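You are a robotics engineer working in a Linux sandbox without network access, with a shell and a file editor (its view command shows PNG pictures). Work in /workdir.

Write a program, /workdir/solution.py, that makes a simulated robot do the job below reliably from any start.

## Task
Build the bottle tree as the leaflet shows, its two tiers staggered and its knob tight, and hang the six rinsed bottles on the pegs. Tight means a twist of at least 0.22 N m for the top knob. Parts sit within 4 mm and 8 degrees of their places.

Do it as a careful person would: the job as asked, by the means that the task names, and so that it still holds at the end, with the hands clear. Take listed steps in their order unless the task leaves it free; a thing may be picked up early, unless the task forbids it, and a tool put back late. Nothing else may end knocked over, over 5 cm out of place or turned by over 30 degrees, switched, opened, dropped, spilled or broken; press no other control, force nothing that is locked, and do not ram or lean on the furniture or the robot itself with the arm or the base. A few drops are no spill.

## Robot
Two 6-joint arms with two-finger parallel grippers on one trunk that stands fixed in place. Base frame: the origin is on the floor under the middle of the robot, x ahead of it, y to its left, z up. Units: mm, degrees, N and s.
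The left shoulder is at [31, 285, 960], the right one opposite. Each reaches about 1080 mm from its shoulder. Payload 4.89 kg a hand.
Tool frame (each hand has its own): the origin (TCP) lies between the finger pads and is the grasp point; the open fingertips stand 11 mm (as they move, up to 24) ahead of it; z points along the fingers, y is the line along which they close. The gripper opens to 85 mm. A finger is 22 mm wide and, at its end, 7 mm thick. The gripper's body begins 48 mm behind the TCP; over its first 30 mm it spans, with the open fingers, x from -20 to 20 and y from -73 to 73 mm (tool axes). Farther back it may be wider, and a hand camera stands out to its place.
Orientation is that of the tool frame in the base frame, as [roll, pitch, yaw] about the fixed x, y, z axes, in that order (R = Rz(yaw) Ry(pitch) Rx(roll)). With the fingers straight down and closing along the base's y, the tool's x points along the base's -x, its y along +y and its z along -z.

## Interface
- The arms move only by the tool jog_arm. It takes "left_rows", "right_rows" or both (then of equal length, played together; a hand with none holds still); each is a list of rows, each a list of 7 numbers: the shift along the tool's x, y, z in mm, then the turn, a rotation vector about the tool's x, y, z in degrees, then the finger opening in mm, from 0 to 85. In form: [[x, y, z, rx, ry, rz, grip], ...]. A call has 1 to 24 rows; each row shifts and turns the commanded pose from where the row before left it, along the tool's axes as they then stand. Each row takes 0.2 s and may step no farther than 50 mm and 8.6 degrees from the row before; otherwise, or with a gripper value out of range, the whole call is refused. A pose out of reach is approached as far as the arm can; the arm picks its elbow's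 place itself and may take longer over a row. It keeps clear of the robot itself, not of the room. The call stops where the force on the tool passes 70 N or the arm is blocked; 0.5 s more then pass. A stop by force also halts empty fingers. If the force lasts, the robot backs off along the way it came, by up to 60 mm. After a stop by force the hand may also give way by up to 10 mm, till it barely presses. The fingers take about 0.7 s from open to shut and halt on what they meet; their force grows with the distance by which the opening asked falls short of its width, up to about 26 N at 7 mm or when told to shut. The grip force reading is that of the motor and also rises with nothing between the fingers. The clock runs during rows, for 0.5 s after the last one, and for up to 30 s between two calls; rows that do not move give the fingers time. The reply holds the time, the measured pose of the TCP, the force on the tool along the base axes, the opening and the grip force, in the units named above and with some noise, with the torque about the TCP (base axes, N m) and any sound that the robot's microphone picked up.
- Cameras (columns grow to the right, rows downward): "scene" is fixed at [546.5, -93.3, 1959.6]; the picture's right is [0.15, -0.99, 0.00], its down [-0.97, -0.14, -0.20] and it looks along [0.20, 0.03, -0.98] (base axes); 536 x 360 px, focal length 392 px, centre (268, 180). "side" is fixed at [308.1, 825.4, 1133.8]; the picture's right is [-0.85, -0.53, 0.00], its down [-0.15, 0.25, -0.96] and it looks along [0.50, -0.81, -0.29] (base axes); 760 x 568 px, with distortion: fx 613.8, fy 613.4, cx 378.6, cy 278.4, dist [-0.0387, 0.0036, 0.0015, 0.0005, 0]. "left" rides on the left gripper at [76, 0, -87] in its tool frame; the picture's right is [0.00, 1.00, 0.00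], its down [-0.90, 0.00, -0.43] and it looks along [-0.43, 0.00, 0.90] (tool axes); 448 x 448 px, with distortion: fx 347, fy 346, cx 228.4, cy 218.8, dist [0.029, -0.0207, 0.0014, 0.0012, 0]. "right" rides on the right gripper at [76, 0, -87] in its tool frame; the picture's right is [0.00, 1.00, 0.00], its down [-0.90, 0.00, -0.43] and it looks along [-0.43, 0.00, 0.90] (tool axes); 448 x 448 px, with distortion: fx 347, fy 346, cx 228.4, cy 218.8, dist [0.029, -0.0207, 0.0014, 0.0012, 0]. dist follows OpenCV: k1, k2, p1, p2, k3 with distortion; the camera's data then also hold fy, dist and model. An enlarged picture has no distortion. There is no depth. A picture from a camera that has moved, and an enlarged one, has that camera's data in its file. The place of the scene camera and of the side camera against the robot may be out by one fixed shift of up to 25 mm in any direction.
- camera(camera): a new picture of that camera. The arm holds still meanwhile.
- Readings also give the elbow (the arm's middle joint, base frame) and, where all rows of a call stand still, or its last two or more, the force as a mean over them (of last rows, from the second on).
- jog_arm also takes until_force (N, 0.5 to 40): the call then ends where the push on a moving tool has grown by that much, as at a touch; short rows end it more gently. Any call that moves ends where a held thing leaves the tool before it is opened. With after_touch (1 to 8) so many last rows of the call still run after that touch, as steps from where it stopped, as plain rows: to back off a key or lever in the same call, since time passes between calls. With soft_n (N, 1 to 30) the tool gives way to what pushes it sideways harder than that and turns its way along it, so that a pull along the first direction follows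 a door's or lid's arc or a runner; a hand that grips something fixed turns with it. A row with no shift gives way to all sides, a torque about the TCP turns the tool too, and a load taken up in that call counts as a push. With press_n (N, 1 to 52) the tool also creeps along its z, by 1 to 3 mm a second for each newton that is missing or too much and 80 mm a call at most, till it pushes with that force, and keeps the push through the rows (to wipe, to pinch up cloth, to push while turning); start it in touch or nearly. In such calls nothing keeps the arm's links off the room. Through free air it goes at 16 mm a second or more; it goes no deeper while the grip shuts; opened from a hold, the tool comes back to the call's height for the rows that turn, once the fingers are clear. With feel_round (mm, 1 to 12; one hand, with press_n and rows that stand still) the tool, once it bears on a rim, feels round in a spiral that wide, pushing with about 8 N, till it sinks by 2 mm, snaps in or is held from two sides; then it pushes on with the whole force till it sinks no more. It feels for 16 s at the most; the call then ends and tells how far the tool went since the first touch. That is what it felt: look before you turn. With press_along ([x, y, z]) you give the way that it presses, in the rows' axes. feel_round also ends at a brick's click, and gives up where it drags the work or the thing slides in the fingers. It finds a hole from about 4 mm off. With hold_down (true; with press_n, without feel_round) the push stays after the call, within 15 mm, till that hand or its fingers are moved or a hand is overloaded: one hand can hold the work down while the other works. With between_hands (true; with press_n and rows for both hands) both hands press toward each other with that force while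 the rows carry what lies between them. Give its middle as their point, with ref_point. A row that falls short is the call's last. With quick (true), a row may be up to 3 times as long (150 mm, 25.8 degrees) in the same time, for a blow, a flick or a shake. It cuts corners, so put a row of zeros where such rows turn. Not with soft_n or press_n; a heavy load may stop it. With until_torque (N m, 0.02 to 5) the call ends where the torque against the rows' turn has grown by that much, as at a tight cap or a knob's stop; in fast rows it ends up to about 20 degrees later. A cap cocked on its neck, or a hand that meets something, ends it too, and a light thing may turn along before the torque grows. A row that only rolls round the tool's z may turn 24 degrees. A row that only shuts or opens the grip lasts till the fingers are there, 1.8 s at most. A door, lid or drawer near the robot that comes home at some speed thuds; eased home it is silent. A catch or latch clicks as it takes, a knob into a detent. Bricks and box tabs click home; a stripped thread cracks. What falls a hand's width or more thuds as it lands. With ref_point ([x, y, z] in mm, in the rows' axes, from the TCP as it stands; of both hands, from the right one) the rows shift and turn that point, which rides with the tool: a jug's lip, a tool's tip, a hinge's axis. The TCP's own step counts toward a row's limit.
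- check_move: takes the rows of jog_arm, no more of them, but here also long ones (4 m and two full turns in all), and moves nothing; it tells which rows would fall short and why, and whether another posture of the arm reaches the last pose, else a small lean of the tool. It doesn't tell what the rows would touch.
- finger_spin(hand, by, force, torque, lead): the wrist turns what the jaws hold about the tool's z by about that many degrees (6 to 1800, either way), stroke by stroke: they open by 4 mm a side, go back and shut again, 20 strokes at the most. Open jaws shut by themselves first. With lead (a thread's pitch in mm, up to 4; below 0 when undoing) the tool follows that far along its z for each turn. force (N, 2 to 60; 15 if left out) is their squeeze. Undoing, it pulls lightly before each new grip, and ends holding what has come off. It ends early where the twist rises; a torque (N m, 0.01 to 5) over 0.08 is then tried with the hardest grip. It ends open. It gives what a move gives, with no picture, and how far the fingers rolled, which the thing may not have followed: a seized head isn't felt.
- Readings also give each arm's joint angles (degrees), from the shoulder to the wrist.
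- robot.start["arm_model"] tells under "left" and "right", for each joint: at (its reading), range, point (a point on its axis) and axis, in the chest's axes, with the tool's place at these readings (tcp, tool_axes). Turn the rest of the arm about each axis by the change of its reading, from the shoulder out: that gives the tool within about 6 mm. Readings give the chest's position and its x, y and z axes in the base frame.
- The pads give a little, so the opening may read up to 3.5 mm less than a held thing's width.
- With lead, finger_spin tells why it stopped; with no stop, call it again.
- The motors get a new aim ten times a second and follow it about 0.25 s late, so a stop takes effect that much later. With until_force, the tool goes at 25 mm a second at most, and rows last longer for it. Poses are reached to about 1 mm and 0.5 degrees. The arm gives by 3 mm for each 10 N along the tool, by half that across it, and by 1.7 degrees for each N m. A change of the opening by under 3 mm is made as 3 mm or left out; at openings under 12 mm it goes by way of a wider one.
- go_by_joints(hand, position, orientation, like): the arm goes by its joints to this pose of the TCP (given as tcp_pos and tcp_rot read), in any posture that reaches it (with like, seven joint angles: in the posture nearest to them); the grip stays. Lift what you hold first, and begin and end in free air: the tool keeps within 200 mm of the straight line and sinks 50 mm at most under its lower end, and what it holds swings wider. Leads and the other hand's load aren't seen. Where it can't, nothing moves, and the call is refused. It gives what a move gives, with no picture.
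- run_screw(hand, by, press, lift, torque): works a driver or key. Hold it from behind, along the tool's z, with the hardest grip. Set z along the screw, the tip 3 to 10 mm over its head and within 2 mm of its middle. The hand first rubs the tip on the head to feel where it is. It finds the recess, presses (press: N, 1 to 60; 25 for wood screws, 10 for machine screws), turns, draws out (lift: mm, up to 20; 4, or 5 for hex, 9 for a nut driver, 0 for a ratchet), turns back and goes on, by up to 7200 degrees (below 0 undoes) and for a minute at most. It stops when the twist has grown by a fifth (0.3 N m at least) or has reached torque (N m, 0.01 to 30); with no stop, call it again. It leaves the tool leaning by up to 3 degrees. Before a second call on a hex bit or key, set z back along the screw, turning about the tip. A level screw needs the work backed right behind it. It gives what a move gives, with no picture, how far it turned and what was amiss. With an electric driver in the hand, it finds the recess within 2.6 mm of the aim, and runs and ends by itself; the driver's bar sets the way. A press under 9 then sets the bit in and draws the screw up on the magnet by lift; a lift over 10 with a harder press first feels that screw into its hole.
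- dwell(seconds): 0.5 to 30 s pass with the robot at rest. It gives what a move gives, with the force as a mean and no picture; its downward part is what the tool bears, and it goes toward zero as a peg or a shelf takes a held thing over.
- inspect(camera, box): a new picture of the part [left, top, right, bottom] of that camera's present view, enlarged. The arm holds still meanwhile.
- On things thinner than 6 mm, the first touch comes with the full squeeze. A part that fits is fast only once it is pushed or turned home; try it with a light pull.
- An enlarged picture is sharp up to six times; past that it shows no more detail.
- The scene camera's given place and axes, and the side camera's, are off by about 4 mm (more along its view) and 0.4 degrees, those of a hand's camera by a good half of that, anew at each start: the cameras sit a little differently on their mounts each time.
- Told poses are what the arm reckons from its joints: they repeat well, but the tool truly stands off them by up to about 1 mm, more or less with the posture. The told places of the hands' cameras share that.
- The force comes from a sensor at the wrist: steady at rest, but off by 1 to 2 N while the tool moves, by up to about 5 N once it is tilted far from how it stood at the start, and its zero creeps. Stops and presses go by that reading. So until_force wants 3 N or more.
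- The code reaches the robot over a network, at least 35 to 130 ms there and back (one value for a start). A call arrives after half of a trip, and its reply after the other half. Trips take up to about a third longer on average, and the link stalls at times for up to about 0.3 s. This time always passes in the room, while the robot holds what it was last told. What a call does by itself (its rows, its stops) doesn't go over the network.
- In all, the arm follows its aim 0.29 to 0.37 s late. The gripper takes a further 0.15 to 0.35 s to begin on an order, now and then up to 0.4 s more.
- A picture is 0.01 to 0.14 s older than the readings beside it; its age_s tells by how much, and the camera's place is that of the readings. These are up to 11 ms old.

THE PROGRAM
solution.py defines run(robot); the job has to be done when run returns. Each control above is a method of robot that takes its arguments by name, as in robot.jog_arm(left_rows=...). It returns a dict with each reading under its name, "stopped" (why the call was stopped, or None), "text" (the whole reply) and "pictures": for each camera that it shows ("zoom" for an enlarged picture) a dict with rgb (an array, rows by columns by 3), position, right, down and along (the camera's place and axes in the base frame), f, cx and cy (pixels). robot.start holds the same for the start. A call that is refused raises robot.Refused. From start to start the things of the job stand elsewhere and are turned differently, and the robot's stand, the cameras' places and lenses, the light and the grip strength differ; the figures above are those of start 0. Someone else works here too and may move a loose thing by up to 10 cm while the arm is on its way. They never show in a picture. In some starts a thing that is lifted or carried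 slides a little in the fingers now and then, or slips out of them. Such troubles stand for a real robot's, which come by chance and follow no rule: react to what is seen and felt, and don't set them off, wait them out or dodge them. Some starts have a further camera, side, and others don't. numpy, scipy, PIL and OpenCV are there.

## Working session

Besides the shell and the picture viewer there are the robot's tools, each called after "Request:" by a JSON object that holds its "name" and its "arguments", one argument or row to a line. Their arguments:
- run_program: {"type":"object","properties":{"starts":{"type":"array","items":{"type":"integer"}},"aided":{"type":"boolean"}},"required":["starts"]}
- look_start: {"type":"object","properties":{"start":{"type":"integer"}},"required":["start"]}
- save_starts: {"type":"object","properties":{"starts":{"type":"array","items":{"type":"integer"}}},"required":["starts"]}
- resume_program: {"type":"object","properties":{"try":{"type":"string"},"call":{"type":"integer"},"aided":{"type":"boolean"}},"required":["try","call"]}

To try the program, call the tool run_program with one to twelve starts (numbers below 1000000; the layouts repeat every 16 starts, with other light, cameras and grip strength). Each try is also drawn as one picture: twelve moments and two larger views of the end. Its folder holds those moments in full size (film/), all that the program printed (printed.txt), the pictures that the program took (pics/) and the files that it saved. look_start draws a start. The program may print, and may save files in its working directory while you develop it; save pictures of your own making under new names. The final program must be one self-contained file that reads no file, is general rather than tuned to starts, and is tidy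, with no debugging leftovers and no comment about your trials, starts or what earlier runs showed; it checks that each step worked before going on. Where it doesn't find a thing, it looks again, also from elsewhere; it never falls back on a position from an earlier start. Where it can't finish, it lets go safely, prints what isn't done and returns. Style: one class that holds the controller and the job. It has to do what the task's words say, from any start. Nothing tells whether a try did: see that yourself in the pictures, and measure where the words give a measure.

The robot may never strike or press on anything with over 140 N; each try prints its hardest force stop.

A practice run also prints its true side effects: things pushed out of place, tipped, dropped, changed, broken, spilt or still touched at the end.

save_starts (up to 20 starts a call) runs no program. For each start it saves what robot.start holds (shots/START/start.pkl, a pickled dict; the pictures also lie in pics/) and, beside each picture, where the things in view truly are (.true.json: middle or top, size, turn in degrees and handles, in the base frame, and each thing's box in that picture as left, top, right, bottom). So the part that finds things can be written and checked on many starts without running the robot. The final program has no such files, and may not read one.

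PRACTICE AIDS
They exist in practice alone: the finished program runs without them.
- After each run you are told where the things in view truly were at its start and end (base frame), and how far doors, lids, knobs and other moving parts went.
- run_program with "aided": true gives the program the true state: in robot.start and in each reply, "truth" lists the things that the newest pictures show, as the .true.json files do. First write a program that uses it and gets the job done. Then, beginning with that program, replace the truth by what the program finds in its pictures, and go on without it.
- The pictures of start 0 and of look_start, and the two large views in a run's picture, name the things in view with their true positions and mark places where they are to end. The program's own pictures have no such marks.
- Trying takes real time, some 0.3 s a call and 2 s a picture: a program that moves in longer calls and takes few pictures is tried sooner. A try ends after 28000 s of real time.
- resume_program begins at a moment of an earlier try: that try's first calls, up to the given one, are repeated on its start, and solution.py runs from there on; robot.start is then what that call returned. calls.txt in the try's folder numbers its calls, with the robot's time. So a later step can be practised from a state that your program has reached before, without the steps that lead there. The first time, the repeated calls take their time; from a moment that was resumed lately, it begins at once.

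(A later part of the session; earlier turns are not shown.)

Request:
{"name": "run_program", "arguments": {
  "starts": [82,83,84,85,86,87,88,89,90,91,92,94]
}}

```text
start 82: the program ran to its end; ended at 724 s after 484 calls; force stops 0; side effects: none; picture: runs/027_start82/film.png
truly, at the start (base frame, mm): bottle tree base middle [866.0, -71.0, 834.0], turned -93.0 degrees; spacer sleeve middle [666.0, 73.0, 760.0], turned -60.0 degrees; peg tier middle [1010.0, 248.0, 789.0], turned 63.0 degrees; small wine bottle middle [749.0, 368.0, 773.0], turned -95.0 degrees; small wine bottle middle [741.0, 280.0, 773.0], turned -95.0 degrees; small wine bottle middle [733.0, 192.0, 773.0], turned -95.0 degrees; spacer sleeve middle [677.0, -113.0, 760.0], turned -118.0 degrees; peg tier middle [961.0, -367.0, 789.0], turned -108.0 degrees; small wine bottle middle [741.0, -278.0, 773.0], turned -93.0 degrees; small wine bottle middle [736.0, -366.0, 773.0], turned -93.0 degrees; small wine bottle middle [731.0, -454.0, 773.0], turned -93.0 degrees; top knob middle [684.0, -28.0, 756.0], turned -131.0 degrees; bottle cradle middle [698.0, -366.0, 746.0], turned -93.0 degrees; bottle cradle middle [703.0, 281.0, 746.0], turned -95.0 degrees
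truly, at the end (base frame, mm): bottle tree base middle [866.0, -71.0, 834.0], turned -93.0 degrees; spacer sleeve middle [866.0, -70.0, 782.0], turned -80.0 degrees; peg tier middle [887.0, -60.0, 927.0], turned 27.0 degrees; small wine bottle middle [871.0, 41.0, 909.0], turned 124.0 degrees; small wine bottle middle [773.0, -10.0, 985.0], turned -74.0 degrees; small wine bottle middle [966.0, -21.0, 985.0], turned 98.0 degrees; spacer sleeve middle [866.0, -71.0, 858.0], turned -111.0 degrees; peg tier middle [885.0, -84.0, 851.0], turned -33.0 degrees; small wine bottle middle [766.0, -121.0, 909.0], turned -58.0 degrees; small wine bottle middle [959.0, -132.0, 909.0], turned 76.0 degrees; small wine bottle middle [859.0, -182.0, 985.0], turned -171.0 degrees; top knob middle [866.0, -71.0, 930.0], turned -120.0 degrees; bottle cradle middle [697.0, -367.0, 746.0], turned -93.0 degrees; bottle cradle middle [703.0, 283.0, 746.0], turned -95.0 degrees
The sleeve is on.
The tier is on.
The sleeve is on.
The tier is on.
The knob has taken a twist of 0.55 N m.
The knob is tight.
Bottle 1 hangs.
Bottle 2 hangs.
Bottle 3 hangs.
Bottle 4 hangs.
bottle: stopped in row 5 (right hand): the held thing left the tool; the commanded pose is now the measured one
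Bottle 5 hangs.
Bottle 6 hangs.
The bottle tree is built and holds the six bottles.

start 83: the program ran to its end; ended at 794 s after 520 calls; force stops 0; side effects: none; picture: runs/027_start83/film.png
truly, at the start (base frame, mm): bottle tree base middle [874.0, -5.0, 834.0], turned -85.0 degrees; spacer sleeve middle [697.0, 107.0, 760.0], turned 13.0 degrees; peg tier middle [1005.0, 264.0, 789.0], turned 51.0 degrees; small wine bottle middle [735.0, 391.0, 773.0], turned -87.0 degrees; small wine bottle middle [741.0, 303.0, 773.0], turned -87.0 degrees; small wine bottle middle [746.0, 216.0, 773.0], turned -87.0 degrees; spacer sleeve middle [663.0, -73.0, 760.0], turned -52.0 degrees; peg tier middle [956.0, -320.0, 789.0], turned -84.0 degrees; small wine bottle middle [734.0, -205.0, 773.0], turned -90.0 degrees; small wine bottle middle [733.0, -293.0, 773.0], turned -90.0 degrees; small wine bottle middle [732.0, -381.0, 773.0], turned -90.0 degrees; top knob middle [685.0, 25.0, 756.0], turned -121.0 degrees; bottle cradle middle [695.0, -295.0, 746.0], turned -90.0 degrees; bottle cradle middle [703.0, 299.0, 746.0], turned -87.0 degrees
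truly, at the end (base frame, mm): bottle tree base middle [874.0, -5.0, 834.0], turned -85.0 degrees; spacer sleeve middle [874.0, -5.0, 858.0], turned 2.0 degrees; peg tier middle [892.0, 8.0, 851.0], turned 35.0 degrees; small wine bottle middle [865.0, 105.0, 985.0], turned 159.0 degrees; small wine bottle middle [964.0, 59.0, 909.0], turned 66.0 degrees; small wine bottle middle [772.0, 41.0, 909.0], turned -78.0 degrees; spacer sleeve middle [873.0, -6.0, 782.0], turned -48.0 degrees; peg tier middle [895.0, -16.0, 927.0], turned -25.0 degrees; small wine bottle middle [783.0, -70.0, 985.0], turned 91.0 degrees; small wine bottle middle [975.0, -53.0, 985.0], turned 90.0 degrees; small wine bottle middle [884.0, -116.0, 909.0], turned 64.0 degrees; top knob middle [874.0, -5.0, 930.0], turned -163.0 degrees; bottle cradle middle [695.0, -295.0, 746.0], turned -90.0 degrees; bottle cradle middle [703.0, 299.0, 746.0], turned -87.0 degrees
The sleeve is on.
The tier is on.
The sleeve is on.
tier: the tier is no longer where it was
The tier is on.
The knob has taken a twist of 0.49 N m.
The knob is tight.
Bottle 1 hangs.
Bottle 2 hangs.
Bottle 3 hangs.
Bottle 4 hangs.
Bottle 5 hangs.
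Bottle 6 hangs.
The bottle tree is built and holds the six bottles.

start 84: the program ran to its end; ended at 769 s after 517 calls; force stops 0; side effects: none; picture: runs/027_start84/film.png
truly, at the start (base frame, mm): bottle tree base middle [881.0, 15.0, 834.0], turned -85.0 degrees; spacer sleeve middle [666.0, 83.0, 760.0], turned -11.0 degrees; peg tier middle [1010.0, 305.0, 789.0], turned 103.0 degrees; small wine bottle middle [751.0, 397.0, 773.0], turned -94.0 degrees; small wine bottle middle [744.0, 310.0, 773.0], turned -94.0 degrees; small wine bottle middle [737.0, 222.0, 773.0], turned -94.0 degrees; spacer sleeve middle [654.0, -118.0, 760.0], turned -93.0 degrees; peg tier middle [946.0, -307.0, 789.0], turned -87.0 degrees; small wine bottle middle [741.0, -239.0, 773.0], turned -89.0 degrees; small wine bottle middle [742.0, -327.0, 773.0], turned -89.0 degrees; small wine bottle middle [742.0, -415.0, 773.0], turned -89.0 degrees; top knob middle [668.0, 8.0, 756.0], turned -132.0 degrees; bottle cradle middle [704.0, -330.0, 746.0], turned -89.0 degrees; bottle cradle middle [706.0, 310.0, 746.0], turned -94.0 degrees
truly, at the end (base frame, mm): bottle tree base middle [881.0, 14.0, 834.0], turned -85.0 degrees; spacer sleeve middle [880.0, 14.0, 858.0], turned -12.0 degrees; peg tier middle [902.0, 4.0, 927.0], turned -26.0 degrees; small wine bottle middle [873.0, 126.0, 985.0], turned 167.0 degrees; small wine bottle middle [973.0, 78.0, 909.0], turned 65.0 degrees; small wine bottle middle [780.0, 62.0, 909.0], turned -81.0 degrees; spacer sleeve middle [880.0, 15.0, 782.0], turned -71.0 degrees; peg tier middle [883.0, -9.0, 851.0], turned -85.0 degrees; small wine bottle middle [981.0, -34.0, 985.0], turned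 95.0 degrees; small wine bottle middle [890.0, -96.0, 909.0], turned 85.0 degrees; small wine bottle middle [789.0, -48.0, 985.0], turned -21.0 degrees; top knob middle [881.0, 14.0, 930.0], turned -169.0 degrees; bottle cradle middle [704.0, -330.0, 746.0], turned -89.0 degrees; bottle cradle middle [706.0, 311.0, 746.0], turned -94.0 degrees
The sleeve is on.
The tier is on.
The sleeve is on.
The tier is on.
The knob has taken a twist of 0.43 N m.
The knob is tight.
Bottle 1 hangs.
Bottle 2 hangs.
Bottle 3 hangs.
Bottle 4 hangs.
Bottle 5 hangs.
Bottle 6 hangs.
The bottle tree is built and holds the six bottles.

start 85: the program ran to its end; ended at 713 s after 489 calls; force stops 0; side effects: none; picture: runs/027_start85/film.png
truly, at the start (base frame, mm): bottle tree base middle [865.0, 1.0, 834.0], turned -93.0 degrees; spacer sleeve middle [669.0, 101.0, 760.0], turned -81.0 degrees; peg tier middle [968.0, 269.0, 789.0], turned -91.0 degrees; small wine bottle middle [735.0, 396.0, 773.0], turned -92.0 degrees; small wine bottle middle [732.0, 308.0, 773.0], turned -92.0 degrees; small wine bottle middle [730.0, 220.0, 773.0], turned -92.0 degrees; spacer sleeve middle [683.0, -73.0, 760.0], turned 25.0 degrees; peg tier middle [982.0, -275.0, 789.0], turned -70.0 degrees; small wine bottle middle [746.0, -243.0, 773.0], turned -94.0 degrees; small wine bottle middle [740.0, -331.0, 773.0], turned -94.0 degrees; small wine bottle middle [733.0, -418.0, 773.0], turned -94.0 degrees; top knob middle [665.0, 4.0, 756.0], turned -52.0 degrees; bottle cradle middle [701.0, -330.0, 746.0], turned -94.0 degrees; bottle cradle middle [694.0, 307.0, 746.0], turned -92.0 degrees
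truly, at the end (base frame, mm): bottle tree base middle [864.0, 1.0, 834.0], turned -93.0 degrees; spacer sleeve middle [864.0, 0.0, 782.0], turned -95.0 degrees; peg tier middle [863.0, -22.0, 927.0], turned -94.0 degrees; small wine bottle middle [871.0, 112.0, 909.0], turned 119.0 degrees; small wine bottle middle [772.0, 63.0, 985.0], turned -74.0 degrees; small wine bottle middle [965.0, 50.0, 985.0], turned 106.0 degrees; spacer sleeve middle [864.0, 1.0, 858.0], turned 39.0 degrees; peg tier middle [884.0, -12.0, 851.0], turned -33.0 degrees; small wine bottle middle [765.0, -50.0, 909.0], turned -94.0 degrees; small wine bottle middle [957.0, -61.0, 909.0], turned 131.0 degrees; small wine bottle middle [857.0, -110.0, 985.0], turned 35.0 degrees; top knob middle [864.0, 1.0, 930.0], turned -40.0 degrees; bottle cradle middle [694.0, 307.0, 746.0], turned -92.0 degrees; bottle cradle middle [702.0, -328.0, 746.0], turned -94.0 degrees
The sleeve is on.
The tier is on.
The sleeve is on.
The tier is on.
The knob has taken a twist of 0.51 N m.
The knob is tight.
Bottle 1 hangs.
Bottle 2 hangs.
Bottle 3 hangs.
Bottle 4 hangs.
Bottle 5 hangs.
Bottle 6 hangs.
The bottle tree is built and holds the six bottles.

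start 86: the program ran to its end; ended at 788 s after 521 calls; force stops 0; side effects: none; picture: runs/027_start86/film.png
truly, at the start (base frame, mm): bottle tree base middle [886.0, -44.0, 834.0], turned -172.0 degrees; spacer sleeve middle [683.0, 62.0, 760.0], turned -85.0 degrees; peg tier middle [1071.0, 231.0, 789.0], turned 37.0 degrees; small wine bottle middle [759.0, 345.0, 773.0], turned -87.0 degrees; small wine bottle middle [763.0, 257.0, 773.0], turned -87.0 degrees; small wine bottle middle [767.0, 169.0, 773.0], turned -87.0 degrees; spacer sleeve middle [659.0, -126.0, 760.0], turned -167.0 degrees; peg tier middle [942.0, -377.0, 789.0], turned -88.0 degrees; small wine bottle middle [737.0, -249.0, 773.0], turned -89.0 degrees; small wine bottle middle [738.0, -337.0, 773.0], turned -89.0 degrees; small wine bottle middle [739.0, -425.0, 773.0], turned -89.0 degrees; top knob middle [653.0, -39.0, 756.0], turned -119.0 degrees; bottle cradle middle [725.0, 253.0, 746.0], turned -87.0 degrees; bottle cradle middle [700.0, -340.0, 746.0], turned -89.0 degrees
truly, at the end (base frame, mm): bottle tree base middle [863.0, -48.0, 834.0], turned -172.0 degrees; spacer sleeve middle [863.0, -48.0, 782.0], turned -96.0 degrees; peg tier middle [887.0, -44.0, 927.0], turned 7.0 degrees; small wine bottle middle [905.0, 55.0, 909.0], turned 105.0 degrees; small wine bottle middle [753.0, -64.0, 909.0], turned 41.0 degrees; small wine bottle middle [796.0, 41.0, 985.0], turned 108.0 degrees; spacer sleeve middle [863.0, -47.0, 858.0], turned -175.0 degrees; peg tier middle [878.0, -67.0, 851.0], turned -52.0 degrees; small wine bottle middle [821.0, -150.0, 985.0], turned 39.0 degrees; small wine bottle middle [933.0, -136.0, 909.0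], turned 57.0 degrees; small wine bottle middle [974.0, -33.0, 985.0], turned 114.0 degrees; top knob middle [863.0, -48.0, 930.0], turned -123.0 degrees; bottle cradle middle [700.0, -340.0, 746.0], turned -89.0 degrees
The base is drawn within reach.
The sleeve is on.
The tier is on.
The sleeve is on.
The tier is on.
The knob has taken a twist of 0.38 N m.
The knob is tight.
Bottle 1 hangs.
Bottle 2 hangs.
Bottle 3 hangs.
Bottle 4 hangs.
Bottle 5 hangs.
Bottle 6 hangs.
The bottle tree is built and holds the six bottles.

start 87: the program ran to its end; ended at 752 s after 541 calls; force stops 0; side effects: none; picture: runs/027_start87/film.png
truly, at the start (base frame, mm): bottle tree base middle [873.0, -34.0, 834.0], turned -95.0 degrees; spacer sleeve middle [674.0, 36.0, 760.0], turned 136.0 degrees; peg tier middle [1096.0, 236.0, 789.0], turned 35.0 degrees; small wine bottle middle [780.0, 378.0, 773.0], turned -96.0 degrees; small wine bottle middle [771.0, 291.0, 773.0], turned -96.0 degrees; small wine bottle middle [762.0, 203.0, 773.0], turned -96.0 degrees; spacer sleeve middle [654.0, -182.0, 760.0], turned -46.0 degrees; peg tier middle [935.0, -319.0, 789.0], turned -90.0 degrees; small wine bottle middle [733.0, -279.0, 773.0], turned -89.0 degrees; small wine bottle middle [735.0, -367.0, 773.0], turned -89.0 degrees; small wine bottle middle [736.0, -455.0, 773.0], turned -89.0 degrees; top knob middle [685.0, -93.0, 756.0], turned -94.0 degrees; bottle cradle middle [733.0, 292.0, 746.0], turned -96.0 degrees; bottle cradle middle [697.0, -370.0, 746.0], turned -89.0 degrees
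truly, at the end (base frame, mm): bottle tree base middle [873.0, -34.0, 834.0], turned -96.0 degrees; spacer sleeve middle [873.0, -33.0, 858.0], turned 134.0 degrees; peg tier middle [895.0, -24.0, 927.0], turned 24.0 degrees; small wine bottle middle [783.0, 33.0, 985.0], turned 103.0 degrees; small wine bottle middle [885.0, 77.0, 909.0], turned 112.0 degrees; small wine bottle middle [975.0, 12.0, 985.0], turned 99.0 degrees; spacer sleeve middle [873.0, -33.0, 782.0], turned -34.0 degrees; peg tier middle [893.0, -47.0, 851.0], turned -36.0 degrees; small wine bottle middle [772.0, -80.0, 909.0], turned -79.0 degrees; small wine bottle middle [964.0, -99.0, 909.0], turned 134.0 degrees; small wine bottle middle [862.0, -144.0, 985.0], turned 27.0 degrees; top knob middle [873.0, -34.0, 930.0], turned -85.0 degrees; bottle cradle middle [697.0, -368.0, 746.0], turned -89.0 degrees
The sleeve is on.
The tier is on.
The sleeve is on.
The tier is on.
The knob has taken a twist of 0.39 N m.
The knob is tight.
Bottle 1 hangs.
Bottle 2 hangs.
Bottle 3 hangs.
Bottle 4 hangs.
Bottle 5 hangs.
Bottle 6 hangs.
The bottle tree is built and holds the six bottles.

start 88: the program ran to its end; ended at 834 s after 532 calls; force stops 0; side effects: none; picture: runs/027_start88/film.png
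truly, at the start (base frame, mm): bottle tree base middle [878.0, -39.0, 834.0], turned -173.0 degrees; spacer sleeve middle [689.0, 75.0, 760.0], turned -41.0 degrees; peg tier middle [1077.0, 239.0, 789.0], turned -17.0 degrees; small wine bottle middle [740.0, 382.0, 773.0], turned -78.0 degrees; small wine bottle middle [758.0, 296.0, 773.0], turned -78.0 degrees; small wine bottle middle [776.0, 210.0, 773.0], turned -78.0 degrees; spacer sleeve middle [665.0, -220.0, 760.0], turned 97.0 degrees; peg tier middle [991.0, -332.0, 789.0], turned -163.0 degrees; small wine bottle middle [754.0, -307.0, 773.0], turned -92.0 degrees; small wine bottle middle [751.0, -395.0, 773.0], turned -92.0 degrees; small wine bottle middle [747.0, -483.0, 773.0], turned -92.0 degrees; top knob middle [692.0, -29.0, 756.0], turned 35.0 degrees; bottle cradle middle [712.0, -396.0, 746.0], turned -92.0 degrees; bottle cradle middle [721.0, 286.0, 746.0], turned -78.0 degrees
truly, at the end (base frame, mm): bottle tree base middle [862.0, -39.0, 834.0], turned -173.0 degrees; spacer sleeve middle [861.0, -39.0, 782.0], turned -52.0 degrees; peg tier middle [885.0, -36.0, 927.0], turned 7.0 degrees; small wine bottle middle [905.0, 64.0, 909.0], turned 101.0 degrees; small wine bottle middle [751.0, -53.0, 909.0], turned 42.0 degrees; small wine bottle middle [794.0, 49.0, 985.0], turned 108.0 degrees; spacer sleeve middle [861.0, -40.0, 858.0], turned 133.0 degrees; peg tier middle [838.0, -42.0, 851.0], turned -173.0 degrees; small wine bottle middle [819.0, -142.0, 985.0], turned 30.0 degrees; small wine bottle middle [929.0, -128.0, 909.0], turned 54.0 degrees; small wine bottle middle [973.0, -25.0, 985.0], turned 112.0 degrees; top knob middle [862.0, -39.0, 930.0], turned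 11.0 degrees; bottle cradle middle [713.0, -395.0, 746.0], turned -92.0 degrees; bottle cradle middle [721.0, 286.0, 746.0], turned -78.0 degrees
The base is drawn within reach.
The sleeve is on.
The tier is on.
The sleeve is on.
The tier is on.
The knob has taken a twist of 0.62 N m.
The knob is tight.
Bottle 1 hangs.
Bottle 2 hangs.
Bottle 3 hangs.
Bottle 4 hangs.
Bottle 5 hangs.
Bottle 6 hangs.
The bottle tree is built and holds the six bottles.

start 89: the program ran to its end; ended at 732 s after 466 calls; force stops 0; side effects: none; picture: runs/027_start89/film.png
truly, at the start (base frame, mm): bottle tree base middle [849.0, -66.0, 834.0], turned 1.0 degrees; spacer sleeve middle [666.0, 74.0, 760.0], turned -31.0 degrees; peg tier middle [1056.0, 240.0, 789.0], turned 21.0 degrees; small wine bottle middle [766.0, 376.0, 773.0], turned -89.0 degrees; small wine bottle middle [767.0, 288.0, 773.0], turned -89.0 degrees; small wine bottle middle [769.0, 200.0, 773.0], turned -89.0 degrees; spacer sleeve middle [666.0, -166.0, 760.0], turned -74.0 degrees; peg tier middle [960.0, -374.0, 789.0], turned 2.0 degrees; small wine bottle middle [729.0, -259.0, 773.0], turned -86.0 degrees; small wine bottle middle [735.0, -346.0, 773.0], turned -86.0 degrees; small wine bottle middle [741.0, -434.0, 773.0], turned -86.0 degrees; top knob middle [662.0, -55.0, 756.0], turned -79.0 degrees; bottle cradle middle [730.0, 286.0, 746.0], turned -89.0 degrees; bottle cradle middle [697.0, -351.0, 746.0], turned -86.0 degrees
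truly, at the end (base frame, mm): bottle tree base middle [849.0, -66.0, 834.0], turned 1.0 degrees; spacer sleeve middle [849.0, -66.0, 782.0], turned -48.0 degrees; peg tier middle [860.0, -46.0, 851.0], turned 61.0 degrees; small wine bottle middle [903.0, 31.0, 909.0], turned 89.0 degrees; small wine bottle middle [738.0, -68.0, 909.0], turned 35.0 degrees; small wine bottle middle [792.0, 30.0, 985.0], turned 89.0 degrees; spacer sleeve middle [850.0, -66.0, 858.0], turned -26.0 degrees; peg tier middle [837.0, -46.0, 927.0], turned 121.0 degrees; small wine bottle middle [796.0, -163.0, 985.0], turned -2.0 degrees; small wine bottle middle [906.0, -162.0, 909.0], turned 44.0 degrees; small wine bottle middle [961.0, -64.0, 985.0], turned 106.0 degrees; top knob middle [849.0, -66.0, 930.0], turned -100.0 degrees; bottle cradle middle [697.0, -350.0, 746.0], turned -86.0 degrees; bottle cradle middle [730.0, 286.0, 746.0], turned -89.0 degrees
The sleeve is on.
The tier is on.
The sleeve is on.
The tier is on.
The knob has taken a twist of 0.52 N m.
The knob is tight.
Bottle 1 hangs.
Bottle 2 hangs.
Bottle 3 hangs.
Bottle 4 hangs.
Bottle 5 hangs.
Bottle 6 hangs.
The bottle tree is built and holds the six bottles.

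start 90: the program ran to its end; ended at 772 s after 536 calls; force stops 0; side effects: none; picture: runs/027_start90/film.png
truly, at the start (base frame, mm): bottle tree base middle [866.0, -6.0, 834.0], turned -92.0 degrees; spacer sleeve middle [660.0, 85.0, 760.0], turned 152.0 degrees; peg tier middle [1132.0, 193.0, 789.0], turned -20.0 degrees; small wine bottle middle [726.0, 421.0, 773.0], turned -90.0 degrees; small wine bottle middle [725.0, 333.0, 773.0], turned -90.0 degrees; small wine bottle middle [725.0, 245.0, 773.0], turned -90.0 degrees; spacer sleeve middle [700.0, -155.0, 760.0], turned 88.0 degrees; peg tier middle [935.0, -294.0, 789.0], turned -90.0 degrees; small wine bottle middle [730.0, -235.0, 773.0], turned -89.0 degrees; small wine bottle middle [732.0, -323.0, 773.0], turned -89.0 degrees; small wine bottle middle [733.0, -411.0, 773.0], turned -89.0 degrees; top knob middle [698.0, -51.0, 756.0], turned -86.0 degrees; bottle cradle middle [694.0, -326.0, 746.0], turned -89.0 degrees; bottle cradle middle [687.0, 331.0, 746.0], turned -90.0 degrees
truly, at the end (base frame, mm): bottle tree base middle [866.0, -6.0, 834.0], turned -92.0 degrees; spacer sleeve middle [866.0, -7.0, 782.0], turned 46.0 degrees; peg tier middle [865.0, -30.0, 927.0], turned -92.0 degrees; small wine bottle middle [772.0, 52.0, 985.0], turned -56.0 degrees; small wine bottle middle [870.0, 105.0, 909.0], turned 123.0 degrees; small wine bottle middle [965.0, 45.0, 985.0], turned 106.0 degrees; spacer sleeve middle [867.0, -6.0, 858.0], turned 118.0 degrees; peg tier middle [886.0, -19.0, 851.0], turned -32.0 degrees; small wine bottle middle [767.0, -58.0, 909.0], turned -88.0 degrees; small wine bottle middle [960.0, -66.0, 909.0], turned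 132.0 degrees; small wine bottle middle [862.0, -118.0, 985.0], turned 27.0 degrees; top knob middle [866.0, -6.0, 930.0], turned -70.0 degrees; bottle cradle middle [687.0, 331.0, 746.0], turned -90.0 degrees; bottle cradle middle [694.0, -324.0, 746.0], turned -89.0 degrees
sleeve: the sleeve is no longer where it was
The sleeve is on.
The tier is on.
The sleeve is on.
The tier is on.
The knob has taken a twist of 0.42 N m.
The knob is tight.
Bottle 1 hangs.
Bottle 2 hangs.
Bottle 3 hangs.
Bottle 4 hangs.
Bottle 5 hangs.
Bottle 6 hangs.
The bottle tree is built and holds the six bottles.

start 91: the program ran to its end; ended at 750 s after 535 calls; force stops 0; side effects: none; picture: runs/027_start91/film.png
truly, at the start (base frame, mm): bottle tree base middle [901.0, -58.0, 834.0], turned -78.0 degrees; spacer sleeve middle [705.0, 76.0, 760.0], turned -87.0 degrees; peg tier middle [1008.0, 239.0, 789.0], turned -149.0 degrees; small wine bottle middle [738.0, 372.0, 773.0], turned -91.0 degrees; small wine bottle middle [737.0, 284.0, 773.0], turned -91.0 degrees; small wine bottle middle [736.0, 196.0, 773.0], turned -91.0 degrees; spacer sleeve middle [714.0, -188.0, 760.0], turned 90.0 degrees; peg tier middle [935.0, -344.0, 789.0], turned -90.0 degrees; small wine bottle middle [750.0, -296.0, 773.0], turned -94.0 degrees; small wine bottle middle [744.0, -383.0, 773.0], turned -94.0 degrees; small wine bottle middle [737.0, -471.0, 773.0], turned -94.0 degrees; top knob middle [709.0, -65.0, 756.0], turned -57.0 degrees; bottle cradle middle [706.0, -383.0, 746.0], turned -94.0 degrees; bottle cradle middle [699.0, 282.0, 746.0], turned -91.0 degrees
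truly, at the end (base frame, mm): bottle tree base middle [901.0, -59.0, 834.0], turned -79.0 degrees; spacer sleeve middle [901.0, -58.0, 782.0], turned -108.0 degrees; peg tier middle [879.0, -51.0, 851.0], turned 162.0 degrees; small wine bottle middle [879.0, 50.0, 985.0], turned 171.0 degrees; small wine bottle middle [984.0, 16.0, 909.0], turned 77.0 degrees; small wine bottle middle [795.0, -24.0, 909.0], turned -72.0 degrees; spacer sleeve middle [900.0, -59.0, 858.0], turned 100.0 degrees; peg tier middle [923.0, -67.0, 927.0], turned -19.0 degrees; small wine bottle middle [1006.0, -95.0, 985.0], turned 88.0 degrees; small wine bottle middle [923.0, -168.0, 909.0], turned 90.0 degrees; small wine bottle middle [816.0, -132.0, 985.0], turned 72.0 degrees; top knob middle [901.0, -59.0, 930.0], turned -78.0 degrees; bottle cradle middle [699.0, 283.0, 746.0], turned -91.0 degrees; bottle cradle middle [706.0, -383.0, 746.0], turned -94.0 degrees
sleeve: the sleeve is no longer where it was
The sleeve is on.
The tier is on.
The sleeve is on.
The tier is on.
The knob has taken a twist of 0.51 N m.
The knob is tight.
Bottle 1 hangs.
Bottle 2 hangs.
Bottle 3 hangs.
Bottle 4 hangs.
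Bottle 5 hangs.
Bottle 6 hangs.
The bottle tree is built and holds the six bottles.

start 92: the program ran to its end; ended at 750 s after 514 calls; force stops 0; side effects: none; picture: runs/027_start92/film.png
truly, at the start (base frame, mm): bottle tree base middle [881.0, 55.0, 834.0], turned -99.0 degrees; spacer sleeve middle [666.0, 181.0, 760.0], turned -92.0 degrees; peg tier middle [1024.0, 370.0, 789.0], turned 38.0 degrees; small wine bottle middle [784.0, 456.0, 773.0], turned -96.0 degrees; small wine bottle middle [774.0, 369.0, 773.0], turned -96.0 degrees; small wine bottle middle [765.0, 281.0, 773.0], turned -96.0 degrees; spacer sleeve middle [669.0, -66.0, 760.0], turned 153.0 degrees; peg tier middle [951.0, -204.0, 789.0], turned -178.0 degrees; small wine bottle middle [726.0, -195.0, 773.0], turned -86.0 degrees; small wine bottle middle [732.0, -283.0, 773.0], turned -86.0 degrees; small wine bottle middle [738.0, -371.0, 773.0], turned -86.0 degrees; top knob middle [648.0, 33.0, 756.0], turned 173.0 degrees; bottle cradle middle [694.0, -288.0, 746.0], turned -86.0 degrees; bottle cradle middle [736.0, 370.0, 746.0], turned -96.0 degrees
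truly, at the end (base frame, mm): bottle tree base middle [880.0, 55.0, 834.0], turned -99.0 degrees; spacer sleeve middle [880.0, 54.0, 782.0], turned -103.0 degrees; peg tier middle [902.0, 63.0, 927.0], turned 21.0 degrees; small wine bottle middle [794.0, 126.0, 985.0], turned -145.0 degrees; small wine bottle middle [984.0, 94.0, 985.0], turned 105.0 degrees; small wine bottle middle [897.0, 165.0, 909.0], turned 117.0 degrees; spacer sleeve middle [880.0, 55.0, 858.0], turned 158.0 degrees; peg tier middle [858.0, 47.0, 851.0], turned -159.0 degrees; small wine bottle middle [775.0, 16.0, 909.0], turned -90.0 degrees; small wine bottle middle [966.0, -15.0, 909.0], turned 129.0 degrees; small wine bottle middle [862.0, -55.0, 985.0], turned 30.0 degrees; top knob middle [880.0, 55.0, 930.0], turned 155.0 degrees; bottle cradle middle [694.0, -288.0, 746.0], turned -86.0 degrees
The sleeve is on.
The tier is on.
The sleeve is on.
The tier is on.
The knob has taken a twist of 0.52 N m.
The knob is tight.
Bottle 1 hangs.
Bottle 2 hangs.
Bottle 3 hangs.
Bottle 4 hangs.
Bottle 5 hangs.
Bottle 6 hangs.
The bottle tree is built and holds the six bottles.

start 94: the program ran to its end; ended at 732 s after 502 calls; force stops 0; side effects: none; picture: runs/027_start94/film.png
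truly, at the start (base frame, mm): bottle tree base middle [862.0, 2.0, 834.0], turned -87.0 degrees; spacer sleeve middle [655.0, 141.0, 760.0], turned -172.0 degrees; peg tier middle [1035.0, 294.0, 789.0], turned -43.0 degrees; small wine bottle middle [763.0, 441.0, 773.0], turned -88.0 degrees; small wine bottle middle [766.0, 353.0, 773.0], turned -88.0 degrees; small wine bottle middle [769.0, 265.0, 773.0], turned -88.0 degrees; spacer sleeve middle [671.0, -131.0, 760.0], turned -99.0 degrees; peg tier middle [948.0, -263.0, 789.0], turned -95.0 degrees; small wine bottle middle [735.0, -210.0, 773.0], turned -86.0 degrees; small wine bottle middle [742.0, -297.0, 773.0], turned -86.0 degrees; small wine bottle middle [749.0, -385.0, 773.0], turned -86.0 degrees; top knob middle [686.0, -64.0, 756.0], turned -134.0 degrees; bottle cradle middle [728.0, 349.0, 746.0], turned -88.0 degrees; bottle cradle middle [704.0, -302.0, 746.0], turned -86.0 degrees
truly, at the end (base frame, mm): bottle tree base middle [862.0, 2.0, 834.0], turned -87.0 degrees; spacer sleeve middle [861.0, 1.0, 782.0], turned 175.0 degrees; peg tier middle [863.0, -22.0, 851.0], turned -87.0 degrees; small wine bottle middle [858.0, 112.0, 985.0], turned 154.0 degrees; small wine bottle middle [955.0, 63.0, 909.0], turned 63.0 degrees; small wine bottle middle [763.0, 52.0, 909.0], turned -80.0 degrees; spacer sleeve middle [861.0, 2.0, 858.0], turned -51.0 degrees; peg tier middle [883.0, -10.0, 927.0], turned -28.0 degrees; small wine bottle middle [961.0, -50.0, 985.0], turned 89.0 degrees; small wine bottle middle [868.0, -110.0, 909.0], turned 81.0 degrees; small wine bottle middle [768.0, -59.0, 985.0], turned -111.0 degrees; top knob middle [862.0, 2.0, 930.0], turned -119.0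 degrees; bottle cradle middle [704.0, -302.0, 746.0], turned -86.0 degrees; bottle cradle middle [728.0, 349.0, 746.0], turned -88.0 degrees
The sleeve is on.
The tier is on.
The sleeve is on.
The tier is on.
The knob has taken a twist of 0.39 N m.
The knob is tight.
Bottle 1 hangs.
Bottle 2 hangs.
Bottle 3 hangs.
Bottle 4 hangs.
Bottle 5 hangs.
Bottle 6 hangs.
The bottle tree is built and holds the six bottles.
```

```bash
cd /workdir; python3 - <<'E'
import glob,sys,cv2,numpy as np
ims=[]
for d in sorted(glob.glob('runs/027_start*')):
    im=cv2.imread(sorted(glob.glob(d+'/film/*.png'))[-1]); im=cv2.resize(im,(440,296),interpolation=cv2.INTER_AREA)
    cv2.putText(im,d.split('_')[-1],(4,16),0,.55,(255,0,255),2); ims.append(im)
cv2.imwrite('pics/ends.png',np.vstack([np.hstack(ims[i:i+3]) for i in range(0,12,3)]))
E
md5sum solution.py runs/027_start82/solution.py runs/027_start94/solution.py
```

```text
b5afc4b31d3d925356ad29fb0e993fbd  solution.py
b5afc4b31d3d925356ad29fb0e993fbd  runs/027_start82/solution.py
b5afc4b31d3d925356ad29fb0e993fbd  runs/027_start94/solution.py
```

View /workdir/pics/ends.png

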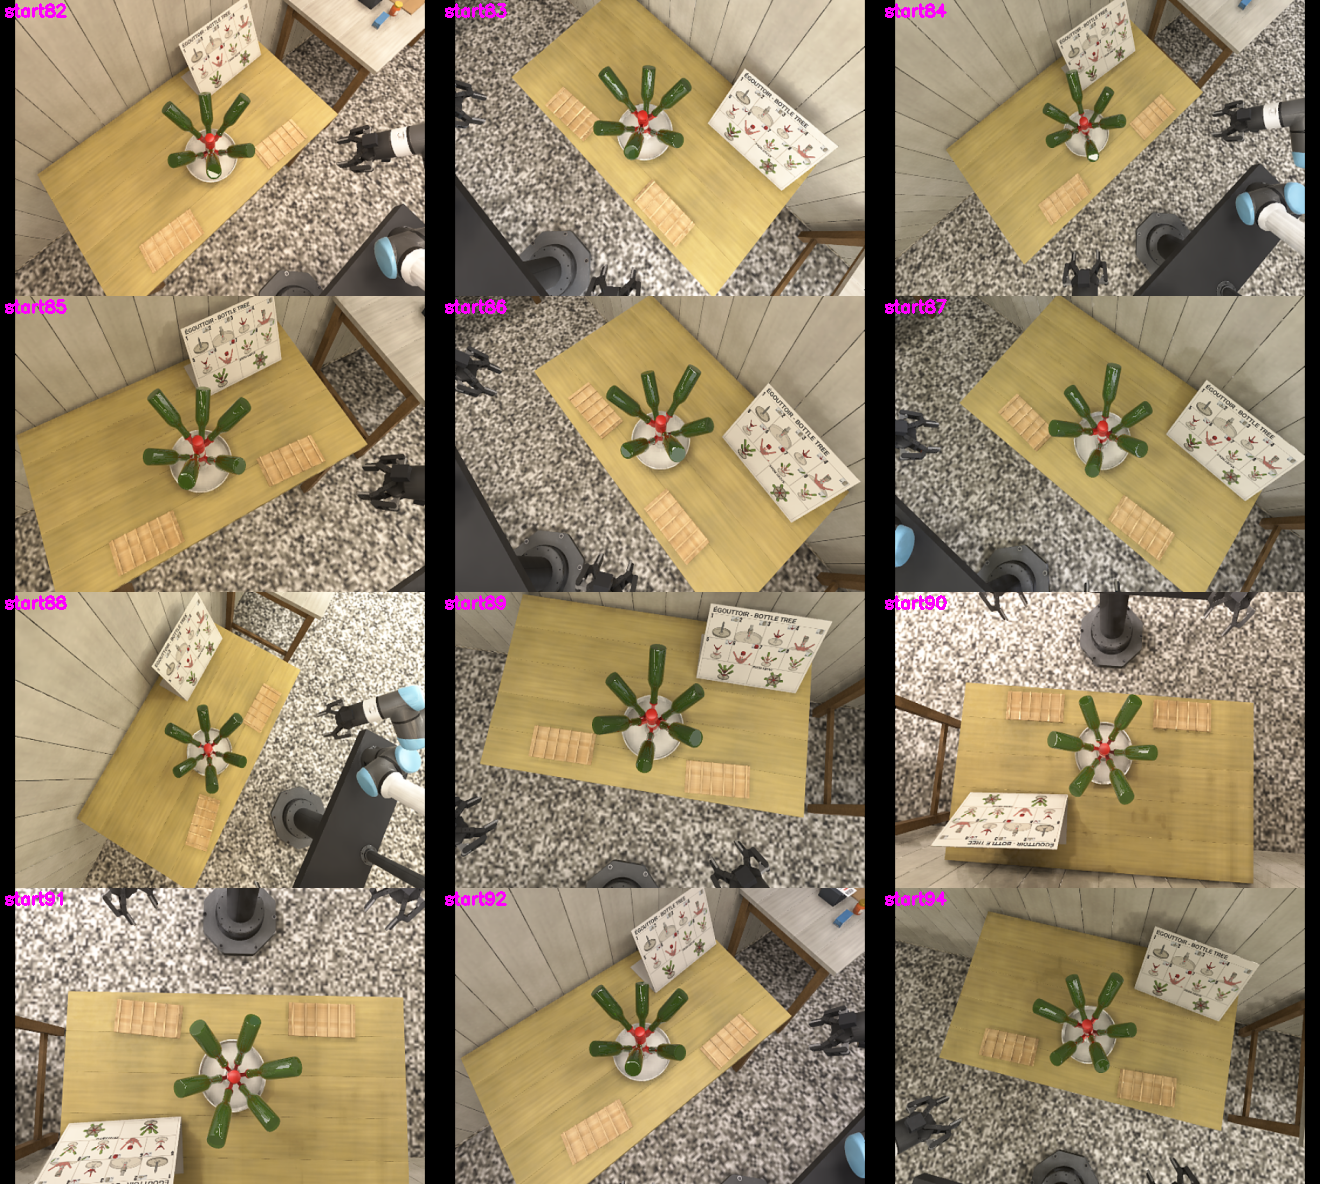

